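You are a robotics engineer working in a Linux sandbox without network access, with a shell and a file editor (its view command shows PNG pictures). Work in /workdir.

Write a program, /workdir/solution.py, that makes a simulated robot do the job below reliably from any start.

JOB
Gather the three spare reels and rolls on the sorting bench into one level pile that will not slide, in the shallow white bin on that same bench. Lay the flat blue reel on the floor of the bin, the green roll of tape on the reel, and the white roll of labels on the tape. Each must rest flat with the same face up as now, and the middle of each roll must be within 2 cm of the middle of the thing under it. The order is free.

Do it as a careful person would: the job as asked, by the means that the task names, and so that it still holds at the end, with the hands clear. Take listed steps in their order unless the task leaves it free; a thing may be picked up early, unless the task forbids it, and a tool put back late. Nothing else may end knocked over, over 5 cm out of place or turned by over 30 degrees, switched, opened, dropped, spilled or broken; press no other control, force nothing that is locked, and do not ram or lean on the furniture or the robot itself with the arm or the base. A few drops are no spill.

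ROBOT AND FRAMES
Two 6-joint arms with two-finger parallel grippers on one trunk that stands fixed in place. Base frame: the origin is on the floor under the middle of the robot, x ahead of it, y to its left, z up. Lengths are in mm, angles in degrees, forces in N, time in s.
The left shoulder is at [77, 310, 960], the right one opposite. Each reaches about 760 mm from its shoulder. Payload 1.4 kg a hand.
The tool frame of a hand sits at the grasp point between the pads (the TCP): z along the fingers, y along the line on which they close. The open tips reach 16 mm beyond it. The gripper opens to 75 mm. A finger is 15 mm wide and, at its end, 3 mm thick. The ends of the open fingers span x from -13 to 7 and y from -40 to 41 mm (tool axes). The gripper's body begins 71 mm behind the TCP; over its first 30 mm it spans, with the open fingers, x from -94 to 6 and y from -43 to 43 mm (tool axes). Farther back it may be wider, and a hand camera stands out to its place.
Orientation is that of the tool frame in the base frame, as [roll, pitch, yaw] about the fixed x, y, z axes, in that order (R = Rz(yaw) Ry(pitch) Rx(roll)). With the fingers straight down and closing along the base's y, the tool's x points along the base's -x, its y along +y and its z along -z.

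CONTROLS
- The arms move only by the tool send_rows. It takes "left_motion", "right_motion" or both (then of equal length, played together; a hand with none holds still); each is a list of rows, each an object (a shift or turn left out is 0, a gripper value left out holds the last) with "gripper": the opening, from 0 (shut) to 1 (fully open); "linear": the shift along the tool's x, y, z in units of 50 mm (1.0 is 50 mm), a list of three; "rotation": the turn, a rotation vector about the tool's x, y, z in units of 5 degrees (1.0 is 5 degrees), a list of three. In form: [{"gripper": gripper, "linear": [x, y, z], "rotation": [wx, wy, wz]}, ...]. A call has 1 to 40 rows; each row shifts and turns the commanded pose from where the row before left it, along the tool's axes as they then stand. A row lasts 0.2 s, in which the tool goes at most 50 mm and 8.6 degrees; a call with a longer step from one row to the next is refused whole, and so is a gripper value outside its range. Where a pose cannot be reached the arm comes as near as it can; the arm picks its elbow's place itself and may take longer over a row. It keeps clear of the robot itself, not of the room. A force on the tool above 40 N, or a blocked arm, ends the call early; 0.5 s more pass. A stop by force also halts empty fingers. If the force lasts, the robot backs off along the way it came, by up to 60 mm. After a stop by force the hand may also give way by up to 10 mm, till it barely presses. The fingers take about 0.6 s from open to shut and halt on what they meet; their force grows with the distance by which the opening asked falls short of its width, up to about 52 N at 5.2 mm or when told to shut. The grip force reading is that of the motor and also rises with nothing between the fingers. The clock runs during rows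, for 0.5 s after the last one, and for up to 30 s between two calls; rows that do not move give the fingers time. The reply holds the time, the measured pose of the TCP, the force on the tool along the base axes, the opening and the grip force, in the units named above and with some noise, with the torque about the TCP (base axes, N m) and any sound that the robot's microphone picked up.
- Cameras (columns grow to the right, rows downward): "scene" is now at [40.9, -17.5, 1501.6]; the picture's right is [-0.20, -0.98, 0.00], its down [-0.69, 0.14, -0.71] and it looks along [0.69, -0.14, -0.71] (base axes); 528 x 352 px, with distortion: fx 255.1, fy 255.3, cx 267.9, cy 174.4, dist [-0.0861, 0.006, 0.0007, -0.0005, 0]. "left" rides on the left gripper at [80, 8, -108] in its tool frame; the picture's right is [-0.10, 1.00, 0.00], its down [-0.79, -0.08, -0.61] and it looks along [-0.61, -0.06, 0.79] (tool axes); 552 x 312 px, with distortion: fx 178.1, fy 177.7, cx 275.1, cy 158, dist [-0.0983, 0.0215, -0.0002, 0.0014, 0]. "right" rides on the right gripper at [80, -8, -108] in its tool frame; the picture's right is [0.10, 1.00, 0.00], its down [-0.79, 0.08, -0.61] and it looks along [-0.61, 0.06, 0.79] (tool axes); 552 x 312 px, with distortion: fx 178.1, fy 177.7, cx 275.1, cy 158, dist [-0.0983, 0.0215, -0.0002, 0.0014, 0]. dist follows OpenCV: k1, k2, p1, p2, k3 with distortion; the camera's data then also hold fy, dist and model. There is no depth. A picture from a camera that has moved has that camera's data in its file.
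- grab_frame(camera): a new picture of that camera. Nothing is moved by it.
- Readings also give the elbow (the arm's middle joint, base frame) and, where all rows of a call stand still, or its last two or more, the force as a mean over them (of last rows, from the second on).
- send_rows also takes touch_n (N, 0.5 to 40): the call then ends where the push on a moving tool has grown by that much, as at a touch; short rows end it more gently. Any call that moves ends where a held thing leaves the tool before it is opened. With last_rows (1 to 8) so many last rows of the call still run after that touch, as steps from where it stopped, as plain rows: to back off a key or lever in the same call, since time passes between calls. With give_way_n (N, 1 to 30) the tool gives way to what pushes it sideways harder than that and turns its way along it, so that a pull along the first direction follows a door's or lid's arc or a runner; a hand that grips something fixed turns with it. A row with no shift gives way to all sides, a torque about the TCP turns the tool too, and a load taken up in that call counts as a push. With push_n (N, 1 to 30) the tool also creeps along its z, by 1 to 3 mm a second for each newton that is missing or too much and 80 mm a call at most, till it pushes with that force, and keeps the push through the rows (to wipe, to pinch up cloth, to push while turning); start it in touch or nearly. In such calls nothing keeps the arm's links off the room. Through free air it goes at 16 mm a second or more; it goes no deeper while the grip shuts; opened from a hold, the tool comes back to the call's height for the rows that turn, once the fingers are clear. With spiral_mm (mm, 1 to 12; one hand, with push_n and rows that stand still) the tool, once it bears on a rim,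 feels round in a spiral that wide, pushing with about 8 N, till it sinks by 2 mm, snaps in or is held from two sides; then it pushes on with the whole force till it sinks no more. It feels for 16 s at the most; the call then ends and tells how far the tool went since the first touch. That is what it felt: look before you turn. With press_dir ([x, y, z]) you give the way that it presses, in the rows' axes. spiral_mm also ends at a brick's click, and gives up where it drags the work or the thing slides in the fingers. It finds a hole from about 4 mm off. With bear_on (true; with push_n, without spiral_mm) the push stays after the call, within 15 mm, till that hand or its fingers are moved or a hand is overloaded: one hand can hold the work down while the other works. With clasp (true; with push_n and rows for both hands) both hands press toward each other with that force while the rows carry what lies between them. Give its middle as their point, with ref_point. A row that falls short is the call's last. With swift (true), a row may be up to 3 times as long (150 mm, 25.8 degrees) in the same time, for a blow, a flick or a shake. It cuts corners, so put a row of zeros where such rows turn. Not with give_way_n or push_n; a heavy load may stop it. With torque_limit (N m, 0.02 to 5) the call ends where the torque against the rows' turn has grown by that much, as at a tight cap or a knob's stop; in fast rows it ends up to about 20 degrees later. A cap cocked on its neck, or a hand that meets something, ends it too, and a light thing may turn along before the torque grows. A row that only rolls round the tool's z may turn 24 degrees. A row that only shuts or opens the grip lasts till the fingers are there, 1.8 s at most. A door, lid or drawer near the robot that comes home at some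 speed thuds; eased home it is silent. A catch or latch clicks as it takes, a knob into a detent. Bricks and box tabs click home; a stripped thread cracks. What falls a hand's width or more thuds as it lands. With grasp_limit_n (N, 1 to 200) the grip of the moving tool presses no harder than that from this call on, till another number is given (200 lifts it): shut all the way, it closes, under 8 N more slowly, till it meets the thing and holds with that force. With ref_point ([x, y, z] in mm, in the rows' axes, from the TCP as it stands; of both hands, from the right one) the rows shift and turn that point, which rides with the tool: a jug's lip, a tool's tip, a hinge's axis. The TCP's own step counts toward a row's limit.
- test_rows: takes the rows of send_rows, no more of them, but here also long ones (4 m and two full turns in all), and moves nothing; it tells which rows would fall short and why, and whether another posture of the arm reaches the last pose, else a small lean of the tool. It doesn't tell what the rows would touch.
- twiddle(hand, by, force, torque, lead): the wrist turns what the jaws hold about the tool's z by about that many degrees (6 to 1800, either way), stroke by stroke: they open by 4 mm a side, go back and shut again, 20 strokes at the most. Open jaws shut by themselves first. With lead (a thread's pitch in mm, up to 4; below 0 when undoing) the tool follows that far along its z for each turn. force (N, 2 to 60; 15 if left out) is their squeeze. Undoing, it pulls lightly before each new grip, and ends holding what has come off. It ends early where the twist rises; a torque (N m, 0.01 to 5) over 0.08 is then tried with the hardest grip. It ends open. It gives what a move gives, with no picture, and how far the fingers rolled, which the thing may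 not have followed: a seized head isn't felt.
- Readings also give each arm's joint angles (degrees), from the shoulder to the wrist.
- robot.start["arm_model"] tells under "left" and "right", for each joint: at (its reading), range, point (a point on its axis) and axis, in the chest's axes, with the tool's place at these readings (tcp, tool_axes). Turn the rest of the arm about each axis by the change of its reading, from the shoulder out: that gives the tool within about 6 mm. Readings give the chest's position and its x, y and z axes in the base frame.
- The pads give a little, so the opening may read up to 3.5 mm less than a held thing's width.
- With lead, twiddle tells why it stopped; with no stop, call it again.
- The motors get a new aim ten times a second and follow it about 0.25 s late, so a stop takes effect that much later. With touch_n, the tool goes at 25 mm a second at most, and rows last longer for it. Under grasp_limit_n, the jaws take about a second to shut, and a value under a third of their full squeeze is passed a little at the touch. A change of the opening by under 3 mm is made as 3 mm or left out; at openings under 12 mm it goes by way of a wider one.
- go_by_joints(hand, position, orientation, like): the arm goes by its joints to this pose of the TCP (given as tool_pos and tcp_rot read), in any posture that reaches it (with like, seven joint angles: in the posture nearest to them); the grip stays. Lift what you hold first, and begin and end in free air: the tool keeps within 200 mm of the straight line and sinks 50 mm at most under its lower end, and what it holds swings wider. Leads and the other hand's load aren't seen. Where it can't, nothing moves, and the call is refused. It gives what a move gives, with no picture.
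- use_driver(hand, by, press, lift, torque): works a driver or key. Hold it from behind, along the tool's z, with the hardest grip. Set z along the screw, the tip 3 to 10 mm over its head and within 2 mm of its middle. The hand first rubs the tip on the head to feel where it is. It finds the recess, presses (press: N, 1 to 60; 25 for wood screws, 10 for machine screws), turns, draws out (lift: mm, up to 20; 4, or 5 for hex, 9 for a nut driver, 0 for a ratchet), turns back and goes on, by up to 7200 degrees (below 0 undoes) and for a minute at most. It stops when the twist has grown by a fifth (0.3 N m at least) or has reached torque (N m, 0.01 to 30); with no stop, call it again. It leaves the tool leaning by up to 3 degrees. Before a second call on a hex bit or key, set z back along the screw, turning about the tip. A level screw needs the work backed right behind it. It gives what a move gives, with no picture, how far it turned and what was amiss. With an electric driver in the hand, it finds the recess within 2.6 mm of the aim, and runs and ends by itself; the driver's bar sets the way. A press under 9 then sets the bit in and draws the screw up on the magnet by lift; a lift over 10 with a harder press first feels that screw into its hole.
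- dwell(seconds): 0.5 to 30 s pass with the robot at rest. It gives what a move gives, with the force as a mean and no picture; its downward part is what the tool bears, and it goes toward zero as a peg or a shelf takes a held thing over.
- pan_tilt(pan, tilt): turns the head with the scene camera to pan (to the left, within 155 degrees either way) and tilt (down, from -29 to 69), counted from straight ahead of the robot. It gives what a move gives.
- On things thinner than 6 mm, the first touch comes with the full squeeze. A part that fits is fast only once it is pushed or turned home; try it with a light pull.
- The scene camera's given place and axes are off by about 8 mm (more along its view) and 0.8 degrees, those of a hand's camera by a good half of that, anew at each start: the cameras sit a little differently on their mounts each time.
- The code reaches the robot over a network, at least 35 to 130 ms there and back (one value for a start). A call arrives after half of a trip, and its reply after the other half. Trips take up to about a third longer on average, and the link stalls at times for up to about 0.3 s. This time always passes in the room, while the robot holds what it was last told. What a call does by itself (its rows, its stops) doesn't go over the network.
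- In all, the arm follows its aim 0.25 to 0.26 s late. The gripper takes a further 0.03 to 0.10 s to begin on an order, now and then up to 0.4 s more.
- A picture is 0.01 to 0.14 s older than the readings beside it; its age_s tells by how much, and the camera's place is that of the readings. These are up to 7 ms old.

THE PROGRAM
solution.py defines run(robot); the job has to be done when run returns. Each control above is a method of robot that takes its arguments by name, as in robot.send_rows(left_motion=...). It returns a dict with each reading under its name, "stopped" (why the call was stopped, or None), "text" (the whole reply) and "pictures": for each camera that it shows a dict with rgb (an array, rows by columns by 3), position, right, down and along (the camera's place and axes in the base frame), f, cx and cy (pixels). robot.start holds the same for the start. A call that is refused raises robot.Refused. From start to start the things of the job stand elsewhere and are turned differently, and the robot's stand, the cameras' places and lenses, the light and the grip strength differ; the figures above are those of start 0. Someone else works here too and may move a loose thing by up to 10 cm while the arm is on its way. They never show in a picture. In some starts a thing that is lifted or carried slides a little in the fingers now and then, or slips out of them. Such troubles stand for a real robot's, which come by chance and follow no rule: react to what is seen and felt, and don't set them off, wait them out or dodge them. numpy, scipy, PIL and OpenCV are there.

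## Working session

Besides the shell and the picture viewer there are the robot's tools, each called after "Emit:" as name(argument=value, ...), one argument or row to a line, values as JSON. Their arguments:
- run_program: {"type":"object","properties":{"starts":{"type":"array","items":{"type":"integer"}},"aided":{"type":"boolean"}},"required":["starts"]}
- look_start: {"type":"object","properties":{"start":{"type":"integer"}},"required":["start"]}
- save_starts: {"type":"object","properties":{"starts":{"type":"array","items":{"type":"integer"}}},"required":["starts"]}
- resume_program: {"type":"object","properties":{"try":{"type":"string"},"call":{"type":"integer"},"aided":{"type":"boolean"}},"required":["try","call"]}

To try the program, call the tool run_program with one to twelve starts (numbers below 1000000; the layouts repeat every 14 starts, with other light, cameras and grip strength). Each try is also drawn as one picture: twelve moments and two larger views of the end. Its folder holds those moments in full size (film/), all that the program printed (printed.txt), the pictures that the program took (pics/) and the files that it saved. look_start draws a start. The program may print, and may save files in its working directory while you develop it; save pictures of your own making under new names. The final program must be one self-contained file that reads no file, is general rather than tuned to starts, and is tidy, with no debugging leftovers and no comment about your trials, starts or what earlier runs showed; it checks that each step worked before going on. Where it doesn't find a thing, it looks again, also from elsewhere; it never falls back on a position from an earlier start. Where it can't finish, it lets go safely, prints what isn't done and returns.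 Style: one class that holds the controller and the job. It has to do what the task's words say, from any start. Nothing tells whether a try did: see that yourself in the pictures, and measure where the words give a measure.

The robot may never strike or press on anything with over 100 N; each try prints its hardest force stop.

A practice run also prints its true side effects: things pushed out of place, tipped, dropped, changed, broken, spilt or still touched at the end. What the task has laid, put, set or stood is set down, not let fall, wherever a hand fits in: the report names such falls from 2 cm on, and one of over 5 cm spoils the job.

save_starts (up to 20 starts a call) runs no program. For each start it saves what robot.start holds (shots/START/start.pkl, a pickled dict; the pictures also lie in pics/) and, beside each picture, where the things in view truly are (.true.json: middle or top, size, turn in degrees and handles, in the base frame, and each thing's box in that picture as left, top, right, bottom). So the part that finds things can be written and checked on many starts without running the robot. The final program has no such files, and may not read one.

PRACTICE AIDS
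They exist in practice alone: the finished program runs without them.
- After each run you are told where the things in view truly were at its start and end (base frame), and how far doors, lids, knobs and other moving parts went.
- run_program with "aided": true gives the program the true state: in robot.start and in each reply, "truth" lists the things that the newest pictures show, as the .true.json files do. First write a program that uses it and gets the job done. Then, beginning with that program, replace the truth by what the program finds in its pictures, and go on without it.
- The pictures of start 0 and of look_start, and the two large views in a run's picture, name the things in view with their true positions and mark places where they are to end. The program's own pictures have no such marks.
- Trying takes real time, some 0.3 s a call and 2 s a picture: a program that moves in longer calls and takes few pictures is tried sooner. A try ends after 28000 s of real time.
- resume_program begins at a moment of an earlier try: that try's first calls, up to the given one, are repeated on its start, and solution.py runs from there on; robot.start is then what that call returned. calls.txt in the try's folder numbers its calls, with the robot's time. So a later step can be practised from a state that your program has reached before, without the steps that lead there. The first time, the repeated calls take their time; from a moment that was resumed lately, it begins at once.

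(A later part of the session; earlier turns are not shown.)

View /workdir/runs/003_start1/film.png

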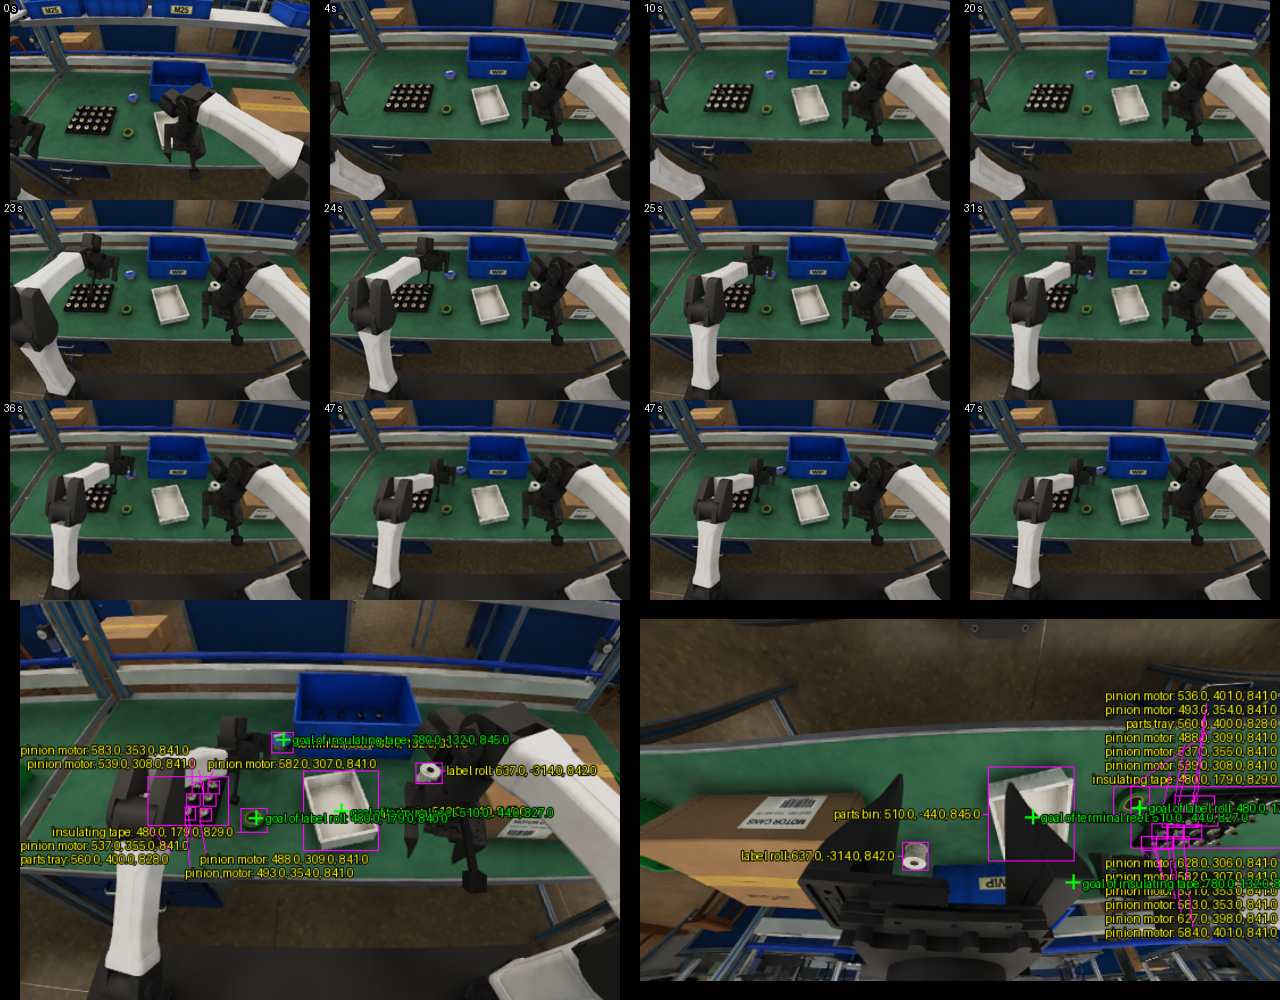

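```bash
cd /workdir; python3 - <<'E'
import pickle,numpy as np,cv2
L=pickle.load(open('runs/003_start1/log.pkl','rb'))
print(L[2][-1]['text']); print([k for k in L[2][-1]])
for e in L:
    if e[0]=='move':
        t=[x for x in e[-1]['truth'] if x['name']=='terminal reel']
        if e[-1]['time']>33: print(e[-1]['time'],e[-1]['left_tool_pos'],t and t[0]['centre'])
ims=[e[2]['pictures']['left']['rgb'] for e in L if e[0]=='grab' and e[1]=='left']
ims=ims[:8]
cv2.imwrite('/tmp/h.png',np.vstack([np.hstack(ims[i:i+2]) for i in range(0,8,2)])[:,:,::-1])
E
sed -n 3p runs/003_start1/printed.txt; head -8 runs/003_start1/calls.txt | cut -c1-200
```

```text
time: 3.1
left_tool_pos: [298.1, 519.4, 1050.6]
left_tcp_rot: [179.6, 10.0, -150.5]
left_contact_force: [-2.7, -2.6, -1.4]
left_moment: [0.02, 0.03, -0.07]
left_finger_gap: 74.9
left_gripper_force: 0.0
left_joint angles: [-41.9, 14.4, 0.0, 71.1, 84.7, 88.3, -12.3]
left_elbow: [123.9, 357.0, 1215.9]
right_tool_pos: [277.2, -189.2, 1041.8]
right_tcp_rot: [180.0, 3.2, 171.7]
right_contact_force: [4.6, 1.8, 4.0]
right_moment: [0.01, 0.0, -0.04]
right_finger_gap: 74.9
right_gripper_force: 0.0
right_joint angles: [22.9, 1.0, 0.0, 88.9, 87.4, 91.7, 31.1]
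right_elbow: [83.0, -290.0, 1223.9]
right hand out of reach, approached as far as the arm can: row 4 (row 4: joint 4 at its end (1 is at the shoulder); short by 28.0 mm and 2.0 degrees)
right joints allow a turn about the tool's z of: [70.0, -140.0]
chest position: [-0.1, -0.0, 959.9]
chest axes: [[1.0, 0.0, 0.0], [0.0, 1.0, 0.0], [0.0, 0.0, 1.0]]
head pan, tilt: [1.2, 44.1]
['stopped', 'text', 'time', 'left_tool_pos', 'left_tcp_rot', 'left_contact_force', 'left_moment', 'left_finger_gap', 'left_gripper_force', 'left_joint angles', 'left_elbow', 'right_tool_pos', 'right_tcp_rot', 'right_contact_force', 'right_moment', 'right_finger_gap', 'right_gripper_force', 'right_joint angles', 'right_elbow', 'right hand out of reach, approached as far as the arm can', "right joints allow a turn about the tool's z of", 'chest position', 'chest axes', 'head pan, tilt', 'truth', 'pictures']
33.7 [679.9, 199.4, 904.4] [739.0, 194.0, 831.0]
34.5 [680.2, 201.6, 903.9] [739.0, 194.0, 831.0]
35.2 [681.2, 201.5, 903.2] [739.0, 194.0, 831.0]
36.0 [681.1, 201.4, 900.9] [739.0, 194.0, 831.0]
36.8 [680.7, 201.4, 895.6] [739.0, 194.0, 831.0]
37.6 [681.0, 201.3, 890.1] [739.0, 194.0, 831.0]
38.4 [681.2, 201.5, 886.5] [739.0, 194.0, 831.0]
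39.1 [681.3, 201.9, 880.1] [754.0, 171.0, 831.0]
39.9 [681.6, 201.8, 875.7] [780.0, 132.0, 831.0]
40.7 [681.3, 202.2, 870.3] [780.0, 132.0, 831.0]
41.5 [681.5, 202.5, 865.9] [780.0, 132.0, 831.0]
42.2 [681.6, 202.4, 860.2] [780.0, 132.0, 831.0]
43.1 [681.6, 202.3, 855.0] [780.0, 132.0, 831.0]
43.8 [682.1, 201.9, 849.6] [780.0, 132.0, 831.0]
44.6 [682.4, 202.0, 845.0] [780.0, 132.0, 831.0]
45.4 [682.6, 202.0, 839.0] [780.0, 132.0, 831.0]
46.2 [683.5, 202.0, 836.1] [780.0, 132.0, 831.0]
46.9 [682.6, 201.7, 830.5] [780.0, 132.0, 831.0]
{'stopped': None, 'text': 'left hand would fall short: row 4, 5, 6, 7, 8, 9, 10, 11, 12, 13, 14, 15 (row 4: joint 4 at its end (1 is at the shoulder); short by 37.0 mm and 0.0 degrees; no clear posture reaches the last pose from here)', 'left hand would fall short': 'row 4, 5, 6, 7, 8, 9, 10, 11, 12, 13, 14, 15 (row 4: joint 4 at its end (1 is at the shoulder); short by 37.0 mm and 0.0 degrees; no clear posture reaches the last pose from here)', 'truth': [{'name': 'terminal reel', 'centre': [739.0, 194.0, 831.0], 'size': [70.0, 68.0, 22.0], 'yaw': 111.0, 'tilt': 0, 'foot_top_z': [820.0, 842.0]}, {'name': 'parts bin', 'centre': [510.0, -44.0, 845.0], 'size': [200.0, 140.0, 50.0], 'yaw': 14.0, 'tilt': 0, 'foot_top_z': [820.0, 870.0]}, {'name': 'insulating tape', 'centre': [480.0, 179.0, 829.0], 'size': [62.0, 62.0, 19.0], 'yaw': 87.0, 'tilt': 0, 'foot_top_z': [820.0, 839.0]}, {'name': 'label roll', 'centre': [637.0, -314.0, 842.0], 'size': [60.0, 58.0, 45.0], 'yaw': -129.0, 'tilt': 0, 'foot_top_z': [820.0, 865.0]}, {'name': 'pinion motor', 'centre': [492.0, 493.0, 841.0], 'size': [29.0, 25.0, 37.0], 'yaw': 64.0, 'tilt': 0, 'foot_top_z': [823.0, 860.0]}, {'name': 'pinion motor', 'centre': [488.0, 446.0, 841.0], 'size': [29.0, 25.0, 37.0], 'yaw':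 158.0, 'tilt': 0, 'foot_top_z': [823.0, 860.0]}, {'name': 'pinion motor', 'centre': [492.0, 402.0, 841.0], 'size': [29.0, 25.0, 37.0], 'yaw': 57.0, 'tilt': 0, 'foot_top_z': [823.0, 860.0]}, {'name': 'pinion motor', 'centre': [493.0, 354.0, 841.0], 'size': [29.0, 25.0, 37.0], 'yaw': 27.0, 'tilt': 0, 'foot_top_z': [823.0, 860.0]}, {'name': 'pinion motor', 'centre': [539.0, 490.0, 841.0], 'size': [29.0, 25.0, 37.0], 'yaw': -58.0, 'tilt': 0, 'foot_top_z': [823.0, 860.0]}, {'name': 'pinion motor', 'centre': [538.0, 446.0, 841.0], 'size': [29.0, 25.0, 37.0], 'yaw': 46.0, 'tilt': 0, 'foot_top_z': [823.0, 860.0]}, {'name': 'pinion motor', 'centre': [488.0, 309.0, 841.0], 'size': [29.0, 25.0, 37.0], 'yaw': 166.0, 'tilt': 0, 'foot_top_z': [823.0, 860.0]}, {'name': 'pinion motor', 'centre': [536.0, 401.0, 841.0], 'size': [29.0, 25.0, 37.0], 'yaw': 131.0, 'tilt': 0, 'foot_top_z': [823.0, 860.0]}, {'name': 'pinion motor', 'centre': [537.0, 355.0, 841.0], 'size': [29.0, 25.0, 37.0], 'yaw': 96.0, 'tilt': 0, 'foot_top_z': [823.0, 860.0]}, {'name': 'parts tray', 'centre': [560.0, 400.0, 828.0], 'size': [238.0, 192.0, 16.0], 'yaw': -90.0, 'tilt': 0, 'foot_top_z': [820.0, 836.0]}, {'name': 'pinion motor', 'centre': [582.0, 491.0, 841.0], 'size': [29.0, 25.0, 37.0], 'yaw': -145.0, 'tilt': 0, 'foot_top_z': [823.0, 860.0]}, {'name': 'pinion motor', 'centre': [583.0, 448.0, 841.0], 'size': [29.0, 25.0, 37.0], 'yaw': 117.0, 'tilt': 0, 'foot_top_z': [823.0, 860.0]}], 'pictures': {}}
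1 0.0 s test_rows
2 1.8 s send_rows
3 3.1 s send_rows
4 4.3 s pan_tilt
5 4.3 s grab_frame
6 5.1 s send_rows
7 5.9 s send_rows
8 6.6 s send_rows
```

View /tmp/h.png

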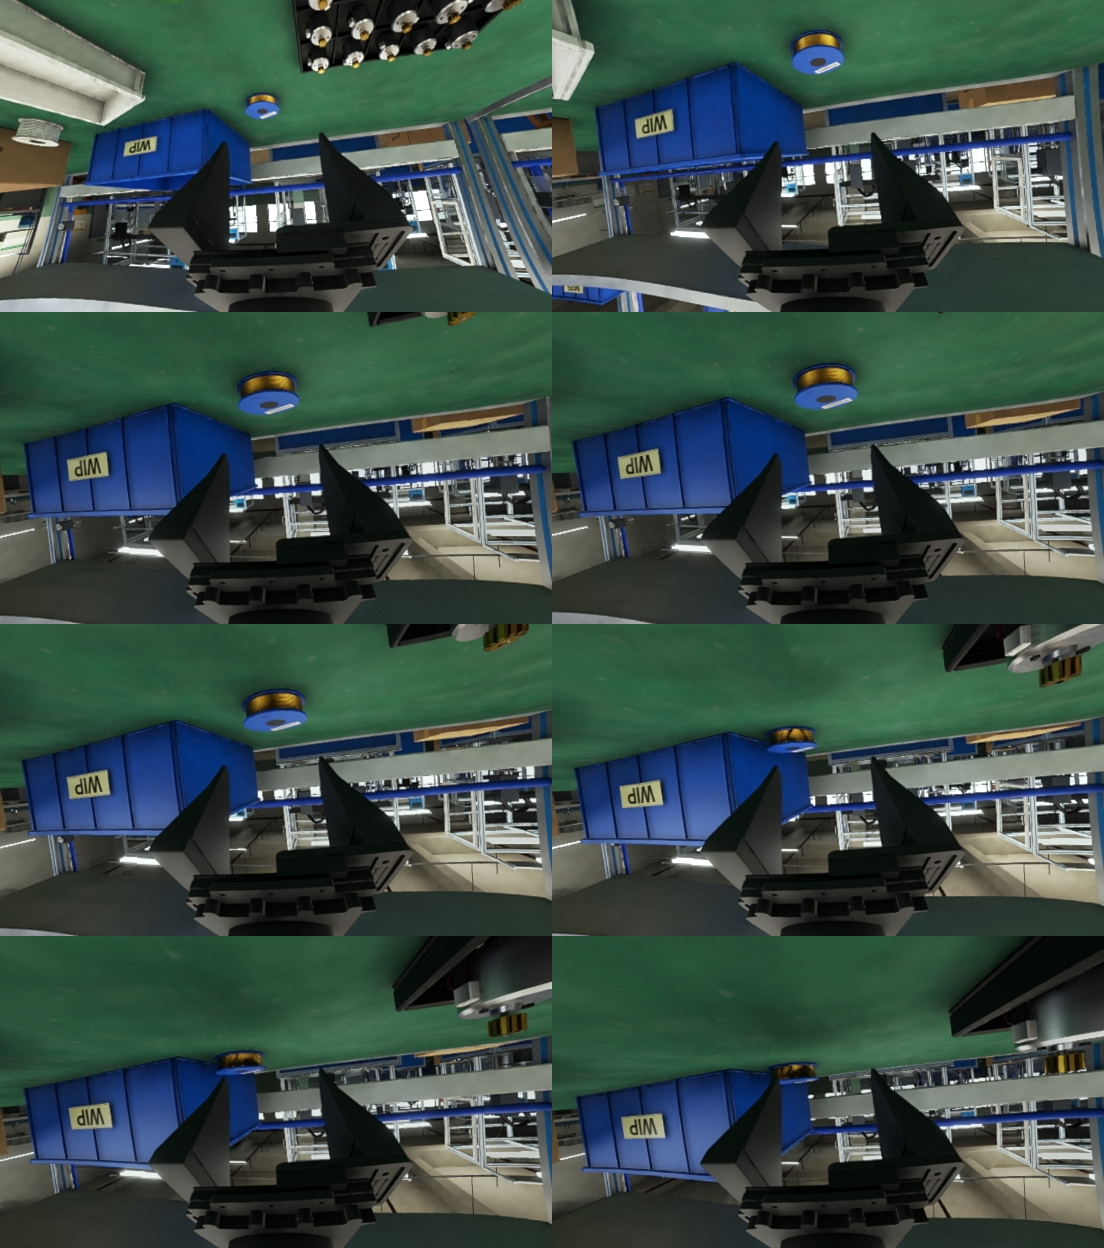

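```bash
mkdir -p /workdir/dev; cd /workdir; cat > dev/base.py <<'E'
import numpy as np, pickle
from scipy.spatial.transform import Rotation as Ro
BASE={'left':np.array([60.,300]),'right':np.array([60.,-300])}
def ori(az,tilt,roll=0):
    return (Ro.from_euler('z',az,degrees=True)*Ro.from_euler('y',-tilt,degrees=True)).as_matrix()@np.diag([-1.,1,-1])@Ro.from_euler('z',roll,degrees=True).as_matrix()
def azim(h,p):
    d=np.asarray(p)[:2]-BASE[h]; return np.degrees(np.arctan2(d[1],d[0]))
def rad(h,p): return np.linalg.norm(np.asarray(p)[:2]-BASE[h])
def polar(h,az,r,z): return np.array([*(BASE[h]+r*np.array([np.cos(np.radians(az)),np.sin(np.radians(az))])),z])
def reach(h,p,R):
    W=p-166.4*R[:,2]-44*R[:,0]; d=W[:2]-BASE[h]; r=np.linalg.norm(d); u=np.array([*(d/r),0])
    zz=np.array([R[:,2]@u,R[2,2]]); zz/=np.linalg.norm(zz)
    J=np.array([r-20,W[2]-960])-74*zz; L=np.linalg.norm(J)
    if L>508: return False
    b=np.degrees(np.arccos((264**2+252.3**2-L*L)/(2*264*252.3))); q3=180-b+13.76
    q1=90-np.degrees(np.arctan2(J[1],J[0]))-np.degrees(np.arccos((264**2+L*L-252.3**2)/(2*264*L)))
    q4=np.degrees(np.arctan2(-zz[1],zz[0]))-(q1+q3-90)
    return abs(q4)<85
class C:
    def __init__(s,robot):
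        s.r=robot; s.last=robot.start; s.log=[('start',robot.start)]; s.truth={}; s.note(robot.start)
    def note(s,r):
        for t in r.get('truth',[]): s.truth[t['name']]=t
    def pose(s,h):
        return np.array(s.last[h+'_tool_pos']),Ro.from_euler('xyz',s.last[h+'_tcp_rot'],degrees=True).as_matrix()
    def rows(s,h,p,R,step=40,g=None):
        p0,R0=s.pose(h); rv=Ro.from_matrix(R0.T@R).as_rotvec()
        a0,a1=azim(h,p0),azim(h,p); r0,r1=rad(h,p0),rad(h,p)
        L=np.linalg.norm([np.radians(a1-a0)*max(r0,r1),r1-r0,p[2]-p0[2]])
        n=max(1,int(np.ceil(max(L/step,np.degrees(np.linalg.norm(rv))/6))))
        out=[];Rc=R0;pc=p0
        Z=lambda a:Ro.from_euler('z',a,degrees=True).as_matrix()
        A=Z(-a0)@R0;B=Z(-a1)@R; rv=Ro.from_matrix(A.T@B).as_rotvec()
        for i in range(1,n+1):
            f=i/n; a=a0+(a1-a0)*f
            pn=polar(h,a,r0+(r1-r0)*f,p0[2]+(p[2]-p0[2])*f); Rn=Z(a)@A@Ro.from_rotvec(rv*f).as_matrix()
            row={'linear':(Rc.T@(pn-pc)/50).tolist(),'rotation':(Ro.from_matrix(Rc.T@Rn).as_rotvec(degrees=True)/5).tolist()}
            if g is not None: row['gripper']=g
            out.append(row); Rc=Rn;pc=pn
        return out
    def move(s,h,p,R,step=40,g=None,quiet=False,**k):
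        p=np.array(p,float)
        s.last=s.r.send_rows(**{h+'_motion':s.rows(h,p,R,step,g)},**k); s.note(s.last)
        pm,Rm=s.pose(h)
        if not quiet: print(h,'cmd',p.round(1),'err',(pm-p).round(1),'rot',np.degrees(Ro.from_matrix(Rm@R.T).as_rotvec()).round(1),'F',s.last[h+'_contact_force'],s.last['stopped'],'t',s.last['time'],[v for k,v in s.last.items() if 'reach' in k])
        s.log.append(('move',h,p,R,s.last))
    def grip(s,h,g,**k):
        s.last=s.r.send_rows(**{h+'_motion':[{'gripper':g}]},**k); s.note(s.last)
        print('grip',g,s.last[h+'_finger_gap'],s.last[h+'_gripper_force'],s.last['stopped']); s.log.append(('grip',h,g,s.last))
    def grab(s,c,tag=''):
        r=s.r.grab_frame(camera=c); s.note(r); s.log.append(('grab',c,r,s.last,dict(s.truth),tag)); return r
    def park(s,h):
        p,R=s.pose(h); sg=1 if h=='left' else -1
        if p[2]<1000: s.move(h,[p[0],p[1],1020],ori(azim(h,p),15))
        s.move(h,polar(h,70*sg,270,1040),ori(70*sg,20))
    def save(s): pickle.dump(s.log,open('log.pkl','wb'))
E
cat > dev/e2.py <<'E'
def run(robot):
    c=C(robot)
    c.park('left');c.park('right')
    c.last=robot.pan_tilt(pan=0,tilt=52); c.grab('scene')
    for name,top in (('terminal reel',842),('insulating tape',839),('label roll',865),('parts bin',900)):
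        o=np.array(c.truth[name]['centre'])
        hs=[min(BASE,key=lambda h:rad(h,o))]
        for h in hs:
            az=azim(h,o); r=rad(h,o)
            t=next((t for t in range(20,56,2) if reach(h,polar(h,az,r-20,top+100),ori(az,t))),55)
            print(name,h,r,t)
            c.move(h,polar(h,az,min(r-60,450),1030),ori(az,t))
            if name=='terminal reel':
                c.grab(h,'open')
                c.grip(h,.5);c.grab(h,'half');c.grip(h,0);c.grab(h,'shut');c.grip(h,1)
            for dr,dz,da in ((-40,140,0),(-20,95,0),(-20,95,3),(-20,95,0),(-20,95,-3),(-20,95,0),(-20,60,0),(-20,35,0),(-20,60,0)):
                c.move(h,polar(h,az+da,r+dr,top+dz),ori(az+da,t)); c.grab(h,name)
            c.move(h,polar(h,az,min(r-60,450),1030),ori(az,t))
            c.grab('scene')
            c.park(h)
    c.save()
E
cat dev/base.py dev/e2.py > solution.py
```

```text
(no output)
```

Emit:
run_program(
  starts=[0,3,5,10],
  aided=true,
)

```text
start 0: the program ran to its end; ended at 85 s after 98 calls; force stops 0; side effects: none; picture: runs/004_start0/film.png
truly, at the start (base frame, mm): terminal reel middle [592.0, 223.0, 831.0], turned -177.0 degrees; parts bin middle [630.0, -104.0, 845.0], turned 89.0 degrees; insulating tape middle [411.0, -25.0, 829.0], turned 152.0 degrees; label roll middle [601.0, -285.0, 842.0], turned -18.0 degrees; pinion motor middle [538.0, 446.0, 841.0], turned 158.0 degrees; pinion motor middle [542.0, 493.0, 841.0], turned 64.0 degrees; pinion motor middle [542.0, 402.0, 841.0], turned 57.0 degrees; pinion motor middle [543.0, 354.0, 841.0], turned 27.0 degrees; pinion motor middle [538.0, 309.0, 841.0], turned 166.0 degrees; pinion motor middle [588.0, 446.0, 841.0], turned 46.0 degrees; pinion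 motor middle [589.0, 490.0, 841.0], turned -58.0 degrees; pinion motor middle [586.0, 401.0, 841.0], turned 131.0 degrees; pinion motor middle [587.0, 355.0, 841.0], turned 96.0 degrees; pinion motor middle [589.0, 308.0, 841.0], turned 27.0 degrees; parts tray middle [610.0, 400.0, 828.0], turned -90.0 degrees; pinion motor middle [633.0, 448.0, 841.0], turned 117.0 degrees
truly, at the end (base frame, mm): terminal reel middle [592.0, 223.0, 831.0], turned -177.0 degrees; parts bin middle [630.0, -104.0, 845.0], turned 89.0 degrees; insulating tape middle [411.0, -25.0, 829.0], turned 152.0 degrees; label roll middle [601.0, -285.0, 842.0], turned -18.0 degrees
2.2  2.9 -2.5] rot [-0.1  1.4  0.3] F [-4.4, 1.6, -2.1] None t 53.4 []
right cmd [ 581.  -285.6  960. ] err [2.1 0.5 8.4] rot [ 0.  -1.1 -0.2] F [-6.6, -0.2, -1.1] None t 54.5 []
right cmd [ 579.5 -258.3  960. ] err [ 0.7 -4.8  0.8] rot [ 0.  -0.2 -0.6] F [5.8, -0.1, 2.7] None t 55.4 []
right cmd [ 581.  -285.6  960. ] err [-1.1  3.6 -3.5] rot [-0.   0.3  0.3] F [-5.1, 0.5, -1.4] None t 56.3 []
right cmd [ 581.  -312.8  960. ] err [ 1.  -0.1  0.5] rot [-0.1 -0.1 -0.1] F [-12.1, 0.1, -3.9] None t 57.2 []
right cmd [ 581.  -285.6  960. ] err [ 0.7 -3.4  0.2] rot [-0.1 -0.1 -0.4] F [-1.0, -1.1, -0.3] None t 58.1 []
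right cmd [ 581.  -285.6  925. ] err [-1.6 -0.6 -8.6] rot [ 0.1  1.1 -0. ] F [13.7, 0.4, 1.6] None t 59.0 []
right cmd [ 581.  -285.6  900. ] err [0.5 0.8 1.3] rot [0.2 0.3 0.2] F [9.8, -0.4, 1.9] None t 59.9 []
right cmd [ 581.  -285.6  925. ] err [-1.   0.5 -6.1] rot [0.2 0.2 0.1] F [0.5, -0.2, -2.1] None t 60.8 []
right cmd [ 509.8 -287.5 1030. ] err [-0.6  1.  -0.1] rot [-0.1 -0.2  0.3] F [-3.2, -0.4, -5.0] None t 62.3 []
right cmd [ 152.3 -553.7 1040. ] err [-0.7 -1.6  4.6] rot [-0.8 -1.  -0.4] F [0.5, -1.1, 0.4] None t 66.0 []
parts bin right 602.7569991298318 42
right cmd [ 485.5 -153.7 1030. ] err [-7.6  3.1  3.6] rot [0.6 0.4 0.6] F [-5.4, -2.7, -3.3] None t 70.4 []
right cmd [ 592.2 -117.  1040. ] err [2.3 5.  4.8] rot [ 0.6 -0.6 -0. ] F [-7.3, -2.5, -2.5] None t 71.7 []
right cmd [ 611.1 -110.5  995. ] err [-0.2 -2.2  3.5] rot [-0.2 -0.3 -0.2] F [1.8, 0.9, 2.0] None t 72.8 []
right cmd [600.4 -81.9 995. ] err [ 0.9 -3.1 -4.5] rot [-0.1  0.3 -0.3] F [-4.8, -2.2, -2.0] None t 73.7 []
right cmd [ 611.1 -110.5  995. ] err [ 0.9  2.5 -1.1] rot [-0.  -0.1  0.3] F [-7.0, -1.6, -3.4] None t 74.6 []
right cmd [ 620.2 -139.6  995. ] err [ 2.1 -1.8 -1.4] rot [ 0.  -0.1 -0.1] F [-9.5, -2.4, -2.7] None t 75.5 []
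right cmd [ 611.1 -110.5  995. ] err [-0.1  1.1 -1.2] rot [0.  0.1 0.2] F [5.3, 1.3, 1.4] None t 76.6 []
right cmd [ 611.1 -110.5  960. ] err [-1.1  1.4 -5.4] rot [-0.4  0.8 -0.1] F [14.2, 4.5, 3.0] None t 77.5 []
right cmd [ 611.1 -110.5  935. ] err [-1.2 -1.2 -3. ] rot [-0.2  0.4 -0.2] F [8.7, 3.6, 0.7] None t 78.4 []
right cmd [ 611.1 -110.5  960. ] err [ 0.8 -1.1 -2.7] rot [-0.   0.   0.1] F [-7.5, -1.3, -4.0] None t 79.5 []
right cmd [ 485.5 -153.7 1030. ] err [ 3.2 -1.2  9.1] rot [ 0.5 -1.5  0.2] F [7.3, 3.1, 3.7] None t 81.0 []
right cmd [ 152.3 -553.7 1040. ] err [-1.4 -1.3  4. ] rot [-0.3  0.3 -0.1] F [1.7, -0.2, 0.6] None t 85.4 []

start 3: the program ran to its end; ended at 83 s after 98 calls; force stops 0; side effects: none; picture: runs/004_start3/film.png
truly, at the start (base frame, mm): terminal reel middle [488.0, -4.0, 831.0], turned -117.0 degrees; parts bin middle [581.0, -182.0, 845.0], turned -99.0 degrees; insulating tape middle [438.0, -113.0, 829.0], turned 101.0 degrees; label roll middle [410.0, -402.0, 842.0], turned 126.0 degrees; pinion motor middle [543.0, 304.0, 841.0], turned 27.0 degrees; pinion motor middle [538.0, 259.0, 841.0], turned 166.0 degrees; pinion motor middle [542.0, 352.0, 841.0], turned 57.0 degrees; pinion motor middle [538.0, 396.0, 841.0], turned 158.0 degrees; pinion motor middle [542.0, 443.0, 841.0], turned 64.0 degrees; pinion motor middle [587.0, 305.0, 841.0], turned 96.0 degrees; pinion motor middle [586.0, 351.0, 841.0], turned 131.0 degrees; pinion motor middle [589.0, 258.0, 841.0], turned 27.0 degrees; pinion motor middle [588.0, 396.0, 841.0], turned 46.0 degrees; pinion motor middle [589.0, 440.0, 841.0], turned -58.0 degrees; parts tray middle [610.0, 350.0, 828.0], turned -90.0 degrees; pinion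 motor middle [633.0, 303.0, 841.0], turned -122.0 degrees
truly, at the end (base frame, mm): terminal reel middle [516.0, 81.0, 831.0], turned -107.0 degrees; parts bin middle [581.0, -182.0, 845.0], turned -99.0 degrees; insulating tape middle [438.0, -113.0, 829.0], turned 101.0 degrees; label roll middle [410.0, -402.0, 842.0], turned 126.0 degrees
7 -1.2  5.7] rot [-0.2 -0.6  0. ] F [-1.8, -0.4, 1.2] None t 53.0 []
right cmd [ 390.8 -396.4  960. ] err [ 1.2 -0.2  3.9] rot [-0.1 -0.5 -0.4] F [0.4, -1.4, 1.9] None t 54.1 []
right cmd [ 395.4 -379.   960. ] err [-0.9 -1.4 -0.6] rot [-0.1  0.1 -0.3] F [1.1, -0.8, 3.0] None t 55.0 []
right cmd [ 390.8 -396.4  960. ] err [ 0.5  3.5 -1.4] rot [-0.   0.3  0.5] F [1.3, 0.6, 2.0] None t 55.9 []
right cmd [ 385.3 -413.6  960. ] err [-0.2 -1.  -1.4] rot [-0.1  0.2 -0. ] F [0.7, -0.2, 0.2] None t 56.8 []
right cmd [ 390.8 -396.4  960. ] err [-1.9 -1.  -1.6] rot [-0.1  0.4 -0.1] F [4.9, -2.9, 0.9] None t 57.8 []
right cmd [ 390.8 -396.4  925. ] err [ 2.2 -2.3  7.3] rot [-0.5 -1.2 -0.1] F [0.2, -0.1, 2.1] None t 58.7 []
right cmd [ 390.8 -396.4  900. ] err [-1.2  0.8 -3.9] rot [ 0.3  0.3 -0.2] F [-5.3, 0.1, 0.8] None t 59.6 []
right cmd [ 390.8 -396.4  925. ] err [-1.3  1.6 -9.8] rot [ 0.5  1.4 -0. ] F [0.0, -1.7, -3.0] None t 60.5 []
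right cmd [ 352.4 -385.2 1030. ] err [ 1.1 -0.4  0.2] rot [-0.2 -0.6  0.1] F [-0.2, 0.4, -2.4] None t 62.0 []
right cmd [ 152.3 -553.7 1040. ] err [ 0.6 -1.6  2.8] rot [ 0.2 -0.   0.1] F [0.8, 1.9, -2.4] None t 64.5 []
parts bin right 534.1956570396281 28
right cmd [ 498.9 -200.6 1030. ] err [-2.  -3.6  6.1] rot [-0.1 -0.5  0. ] F [-3.7, -1.4, -2.0] None t 68.5 []
right cmd [ 542.  -190.8 1040. ] err [1.2 1.6 2.4] rot [-0.1 -0.5 -0.1] F [-9.1, -2.8, -5.2] None t 69.5 []
right cmd [ 561.5 -186.4  995. ] err [-1.9  1.4  1.8] rot [ 0.  -0.4 -0. ] F [0.1, -0.5, 2.8] None t 70.6 []
right cmd [ 554.9 -160.3  995. ] err [-1.3 -1.9 -6. ] rot [-0.1  0.9 -0.3] F [-6.4, -2.4, -2.7] None t 71.5 []
right cmd [ 561.5 -186.4  995. ] err [-1.2  4.6 -2.7] rot [-0.   0.4  0.5] F [3.3, 2.4, 1.1] None t 72.4 []
right cmd [ 566.8 -212.8  995. ] err [ 1.  -0.7 -2.3] rot [ 0.   0.3 -0.1] F [4.5, 1.3, 2.5] None t 73.3 []
right cmd [ 561.5 -186.4  995. ] err [ 2.2 -2.9 -2.3] rot [ 0.   0.  -0.5] F [4.6, 0.9, 1.6] None t 74.2 []
right cmd [ 561.5 -186.4  960. ] err [ 1.2 -1.1  0. ] rot [-0.   0.2 -0.2] F [13.5, 2.3, 3.7] None t 75.1 []
right cmd [ 561.5 -186.4  935. ] err [-1.4  0.4 -0.8] rot [-0.   0.2  0.1] F [11.0, 2.8, 2.2] None t 76.0 []
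right cmd [ 561.5 -186.4  960. ] err [0.8 2.  4.6] rot [ 0.1 -0.6  0.1] F [-7.1, -1.3, -2.8] None t 76.9 []
right cmd [ 498.9 -200.6 1030. ] err [5.  1.5 1.1] rot [ 0.2 -0.8  0.2] F [5.5, 1.2, 2.7] None t 78.2 []
right cmd [ 152.3 -553.7 1040. ] err [-2.1 -3.6  5.3] rot [-0.6  0.4  0.1] F [0.8, -2.9, 2.8] None t 82.5 []

start 5: the program ran to its end; ended at 79 s after 98 calls; force stops 0; side effects: none; picture: runs/004_start5/film.png
truly, at the start (base frame, mm): terminal reel middle [572.0, 94.0, 831.0], turned 153.0 degrees; parts bin middle [439.0, -76.0, 845.0], turned -158.0 degrees; insulating tape middle [409.0, 255.0, 829.0], turned 109.0 degrees; label roll middle [357.0, -270.0, 842.0], turned -152.0 degrees; pinion motor middle [488.0, 359.0, 841.0], turned 166.0 degrees; pinion motor middle [539.0, 358.0, 841.0], turned 27.0 degrees; pinion motor middle [493.0, 404.0, 841.0], turned 27.0 degrees; pinion motor middle [537.0, 405.0, 841.0], turned 96.0 degrees; pinion motor middle [582.0, 357.0, 841.0], turned -103.0 degrees; pinion motor middle [492.0, 452.0, 841.0], turned 57.0 degrees; pinion motor middle [583.0, 403.0, 841.0], turned -122.0 degrees; pinion motor middle [536.0, 451.0, 841.0], turned 131.0 degrees; pinion motor middle [628.0, 356.0, 841.0], turned -103.0 degrees; pinion motor middle [488.0, 496.0, 841.0], turned 158.0 degrees; parts tray middle [560.0, 450.0, 828.0], turned -90.0 degrees
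truly, at the end (base frame, mm): terminal reel middle [572.0, 94.0, 831.0], turned 153.0 degrees; parts bin middle [439.0, -76.0, 845.0], turned -158.0 degrees; insulating tape middle [379.0, 311.0, 829.0], turned 109.0 degrees; label roll middle [357.0, -270.0, 842.0], turned -152.0 degrees; pinion motor middle [492.0, 543.0, 841.0], turned 64.0 degrees; pinion motor middle [488.0, 496.0, 841.0], turned 158.0 degrees; pinion motor middle [492.0, 452.0, 841.0], turned 57.0 degrees; pinion motor middle [493.0, 404.0, 841.0], turned 27.0 degrees; pinion motor middle [539.0, 540.0, 841.0], turned -58.0 degrees; pinion motor middle [538.0, 496.0, 841.0], turned 46.0 degrees
005. ] err [ 0.1 -0.4  4.5] rot [-0.  -0.5  0.2] F [0.0, 0.0, 1.3] None t 50.0 []
right cmd [ 337.1 -272.   960. ] err [ 0.2 -0.1  0.4] rot [ 0.1 -0.3 -0.2] F [-0.9, 0.6, 2.4] None t 51.1 []
right cmd [ 335.3 -257.5  960. ] err [-0.8  0.3 -2.6] rot [-0.2  0.4 -0. ] F [-0.8, -0.8, 0.5] None t 51.9 []
right cmd [ 337.1 -272.   960. ] err [-0.5  2.  -2.5] rot [-0.2  0.4  0.4] F [-4.2, 0.5, -2.0] None t 52.8 []
right cmd [ 338.2 -286.6  960. ] err [-0.2 -0.1 -1.8] rot [ 0.1  0.3 -0.2] F [-1.1, 0.7, -2.6] None t 53.6 []
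right cmd [ 337.1 -272.   960. ] err [ 1.4 -1.3  1.1] rot [ 0.  -0.  -0.5] F [-3.0, -1.5, -2.2] None t 54.6 []
right cmd [ 337.1 -272.   925. ] err [1.2 0.3 7.2] rot [ 0.2 -0.9 -0. ] F [1.3, 0.6, 1.5] None t 55.5 []
right cmd [ 337.1 -272.   900. ] err [-0.6 -0.5  0. ] rot [-0.1 -0.   0.2] F [0.1, -1.1, 2.4] None t 56.4 []
right cmd [ 337.1 -272.   925. ] err [-3.8 -0.8 -9.3] rot [-0.2  1.3  0.2] F [-0.2, 0.0, -2.6] None t 57.2 []
right cmd [ 297.3 -276.  1030. ] err [ 2.6  1.1 -1.2] rot [ 0.  -0.4  0.1] F [-1.6, -1.8, -3.8] None t 58.5 []
right cmd [ 152.3 -553.7 1040. ] err [-3.4  1.7  1.7] rot [ 0.3 -0.3  0. ] F [-2.3, 4.5, -5.1] None t 61.8 []
parts bin right 440.2465218488387 20
right cmd [ 387.3 -106.5 1030. ] err [ 2.7 -3.9 -0.5] rot [ 0.2  0.  -0. ] F [-5.5, -2.9, -3.8] None t 66.0 []
right cmd [ 404.6  -96.4 1040. ] err [0.8 0.2 1.9] rot [ 0.2 -0.3 -0.1] F [-7.4, -6.1, -6.3] None t 66.7 []
right cmd [421.8 -86.2 995. ] err [-0.8  0.4  4.6] rot [ 0.4 -0.6 -0.1] F [-1.2, -1.8, 0.4] None t 67.8 []
right cmd [410.1 -67.5 995. ] err [ 0.6 -0.6 -3.1] rot [-0.4  0.7 -0.2] F [1.5, -0.2, 0.6] None t 68.6 []
right cmd [421.8 -86.2 995. ] err [-0.3  3.  -3.1] rot [-0.3  0.5  0.5] F [3.8, 2.8, 1.7] None t 69.5 []
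right cmd [ 432.5 -105.4  995. ] err [ 1.   0.1 -1.6] rot [-0.3  0.1 -0.1] F [0.8, 1.3, 0.4] None t 70.3 []
right cmd [421.8 -86.2 995. ] err [ 2.1 -1.6  1.4] rot [ 0.1 -0.4 -0.3] F [5.9, 2.7, 2.1] None t 71.1 []
right cmd [421.8 -86.2 960. ] err [-1.1  1.1 -1.1] rot [-0.2  0.3  0.1] F [4.8, 2.6, 2.3] None t 72.0 []
right cmd [421.8 -86.2 935. ] err [-1.4  0.6  2.2] rot [-0.1  0.2  0. ] F [7.0, 3.0, 1.7] None t 72.8 []
right cmd [421.8 -86.2 960. ] err [-1.3 -0.7 -6.5] rot [-0.2  0.3 -0.1] F [-3.2, -0.9, -2.9] None t 73.7 []
right cmd [ 387.3 -106.5 1030. ] err [ 0.4 -1.2  0.2] rot [ 0.1 -0.1  0. ] F [1.7, 2.2, -1.5] None t 74.9 []
right cmd [ 152.3 -553.7 1040. ] err [ 1.5 -3.4 -0.6] rot [ 0.2 -0.4 -0.1] F [2.3, -0.9, 0.7] None t 79.0 []

start 10: the program ran to its end; ended at 76 s after 99 calls; force stops 0; side effects: none; picture: runs/004_start10/film.png
truly, at the start (base frame, mm): terminal reel middle [479.0, 254.0, 831.0], turned -173.0 degrees; parts bin middle [410.0, 36.0, 845.0], turned -91.0 degrees; insulating tape middle [361.0, 254.0, 829.0], turned 153.0 degrees; label roll middle [519.0, -236.0, 842.0], turned 119.0 degrees; pinion motor middle [488.0, 359.0, 841.0], turned 166.0 degrees; pinion motor middle [493.0, 404.0, 841.0], turned 27.0 degrees; pinion motor middle [539.0, 358.0, 841.0], turned 27.0 degrees; pinion motor middle [492.0, 452.0, 841.0], turned 57.0 degrees; pinion motor middle [488.0, 496.0, 841.0], turned 158.0 degrees; pinion motor middle [582.0, 357.0, 841.0], turned -103.0 degrees; sealed motor can carton middle [580.0, -550.0, 885.0], turned -92.0 degrees; pinion motor middle [583.0, 403.0, 841.0], turned -122.0 degrees; parts tray middle [560.0, 450.0, 828.0], turned -90.0 degrees; pinion motor middle [538.0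, 496.0, 841.0], turned 46.0 degrees; pinion motor middle [492.0, 543.0, 841.0], turned 64.0 degrees; pinion motor middle [628.0, 356.0, 841.0], turned -103.0 degrees
truly, at the end (base frame, mm): terminal reel middle [479.0, 254.0, 831.0], turned -173.0 degrees; parts bin middle [410.0, 36.0, 845.0], turned -91.0 degrees; insulating tape middle [361.0, 254.0, 829.0], turned 153.0 degrees; label roll middle [519.0, -236.0, 842.0], turned 119.0 degrees; pinion motor middle [492.0, 543.0, 841.0], turned 64.0 degrees; pinion motor middle [488.0, 496.0, 841.0], turned 158.0 degrees; pinion motor middle [492.0, 452.0, 841.0], turned 57.0 degrees; pinion motor middle [493.0, 404.0, 841.0], turned 27.0 degrees; pinion motor middle [488.0, 359.0, 841.0], turned 166.0 degrees; pinion motor middle [539.0, 540.0, 841.0], turned -58.0 degrees; pinion motor middle [538.0, 496.0, 841.0], turned 46.0 degrees; pinion motor middle [536.0, 451.0, 841.0], turned 131.0 degrees; pinion motor middle [537.0, 405.0, 841.0], turned 96.0 degrees; sealed motor can carton middle [580.0, -550.0, 885.0], turned -92.0 degrees
6.0] None t 46.7 []
right cmd [ 479.4 -241.5 1005. ] err [-1.2 -1.1  1.2] rot [-0.2 -0.  -0.1] F [-2.1, -0.3, -0.3] None t 47.5 []
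right cmd [ 499.2 -238.8  960. ] err [1.9 0.7 2.7] rot [-0.  -0.6  0. ] F [0.9, -0.4, 1.9] None t 48.5 []
right cmd [ 495.4 -215.9  960. ] err [ 0.7 -0.  -0.4] rot [-0.2  0.1  0.1] F [2.0, -0.4, 2.7] None t 49.3 []
right cmd [ 499.2 -238.8  960. ] err [-0.6  2.2 -2.5] rot [-0.1  0.3  0.5] F [1.3, 0.6, 2.3] None t 50.1 []
right cmd [ 501.8 -261.8  960. ] err [-0.9 -0.1 -3. ] rot [-0.   0.5  0.2] F [-7.3, -1.1, -3.0] None t 51.0 []
right cmd [ 499.2 -238.8  960. ] err [-0.5 -2.1 -2.2] rot [-0.1  0.4 -0.3] F [-1.9, -0.8, -2.4] None t 51.7 []
right cmd [ 499.2 -238.8  925. ] err [ 2.8 -0.1  3. ] rot [ 0.1 -0.5 -0. ] F [3.4, -0.1, 2.0] None t 52.5 []
right cmd [ 499.2 -238.8  900. ] err [ 0.5 -0.4  4.1] rot [ 0.1 -0.4 -0. ] F [0.8, 1.3, 1.8] None t 53.3 []
right cmd [ 499.2 -238.8  925. ] err [-2.8 -0.6 -8.5] rot [-0.1  0.8 -0. ] F [-2.2, -0.2, -1.8] None t 54.1 []
right cmd [ 459.6 -244.3 1030. ] err [ 0.8  1.2 -3. ] rot [-0.2  0.5  0.2] F [-1.1, -1.0, -2.5] None t 55.3 []
right cmd [ 152.3 -553.7 1040. ] err [-0.  -1.8  0.8] rot [-0.1 -0.6  0.3] F [2.3, -4.5, 3.0] None t 58.9 []
parts bin left 438.4016423326902 20
left cmd [ 362.1   72.1 1030. ] err [2.7 1.3 4.2] rot [-0.8 -0.1  0.5] F [2.1, -2.7, 2.2] None t 63.0 []
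left cmd [ 378.1   60.1 1040. ] err [-0.6  1.4  0.1] rot [-0.  -0.2  0.1] F [-5.2, 4.6, -4.7] None t 63.8 []
left cmd [394.  48. 995.] err [ 0.9 -0.5  3.9] rot [ 0.  -0.1 -0.1] F [-1.3, -0.4, 3.7] None t 64.8 []
left cmd [406.8  65.9 995. ] err [-1.1 -1.4 -1.3] rot [ 0.2  0.2 -0.5] F [1.2, -0.6, 2.3] None t 65.6 []
left cmd [394.  48. 995.] err [ 2.   2.2 -2.7] rot [0.3 0.2 0.4] F [2.6, -1.9, 2.3] None t 66.4 []
left cmd [380.4  30.9 995. ] err [-0.1 -1.6 -2.2] rot [0.2 0.2 0. ] F [-0.8, 0.9, 0.0] None t 67.2 []
left cmd [394.  48. 995.] err [-2.1 -1.4 -5.1] rot [ 0.3  0.4 -0.4] F [-1.5, 2.5, -2.5] None t 68.0 []
left cmd [394.  48. 960.] err [-0.1 -0.6  0.3] rot [0.1 0.2 0. ] F [4.3, -3.6, 2.2] None t 68.8 []
left cmd [394.  48. 935.] err [ 1.2 -0.3  3.4] rot [-0.1 -0.2  0.2] F [2.9, -2.0, 2.3] None t 69.5 []
left cmd [394.  48. 960.] err [-0.7  2.8 -7. ] rot [0.  0.2 0.2] F [-1.2, 0.4, -3.5] None t 70.3 []
left cmd [ 362.1   72.1 1030. ] err [ 1.7 -0.5  2. ] rot [-0.1 -0.  -0. ] F [-1.1, 2.3, -4.1] None t 71.5 []
left cmd [ 152.3  553.7 1040. ] err [0.5 3.8 0.1] rot [-0.2 -0.5 -0.5] F [1.9, 3.9, 2.7] None t 75.7 []
```

```bash
cd /workdir; cat > dev/view.py <<'E'
import pickle,numpy as np,cv2
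def load(run): return pickle.load(open(f'runs/{run}/log.pkl','rb'))
def grabs(L): return [e for e in L if e[0]=='grab']
def sheet(ims,fn,cols=2,scale=1):
    ims=[cv2.resize(i,None,fx=scale,fy=scale,interpolation=cv2.INTER_CUBIC) if scale!=1 else i for i in ims]
    h=max(i.shape[0] for i in ims);w=max(i.shape[1] for i in ims)
    ims=[cv2.copyMakeBorder(np.ascontiguousarray(i),0,h-i.shape[0],0,w-i.shape[1],cv2.BORDER_CONSTANT) for i in ims]
    while len(ims)%cols: ims.append(ims[0]*0)
    cv2.imwrite(fn,np.vstack([np.hstack(ims[i:i+cols]) for i in range(0,len(ims),cols)])[:,:,::-1])
E
python3 - <<'E'
import sys; sys.path.insert(0,'dev')
from view import *
G=grabs(load('004_start5'))
for i,g in enumerate(G): print(i,g[1],g[5],end='; ')
im=lambda i:G[i][2]['pictures'][G[i][1]]['rgb']
sheet([im(i) for i in (0,3,5,10,11,15,20,21,25,30,31,41)],'/tmp/h.png',3)
E
```

```text
0 scene ; 1 left open; 2 left half; 3 left shut; 4 left terminal reel; 5 left terminal reel; 6 left terminal reel; 7 left terminal reel; 8 left terminal reel; 9 left terminal reel; 10 left terminal reel; 11 left terminal reel; 12 left terminal reel; 13 scene ; 14 left insulating tape; 15 left insulating tape; 16 left insulating tape; 17 left insulating tape; 18 left insulating tape; 19 left insulating tape; 20 left insulating tape; 21 left insulating tape; 22 left insulating tape; 23 scene ; 24 right label roll; 25 right label roll; 26 right label roll; 27 right label roll; 28 right label roll; 29 right label roll; 30 right label roll; 31 right label roll; 32 right label roll; 33 scene ; 34 right parts bin; 35 right parts bin; 36 right parts bin; 37 right parts bin; 38 right parts bin; 39 right parts bin; 40 right parts bin; 41 right parts bin; 42 right parts bin; 43 scene ; 
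```

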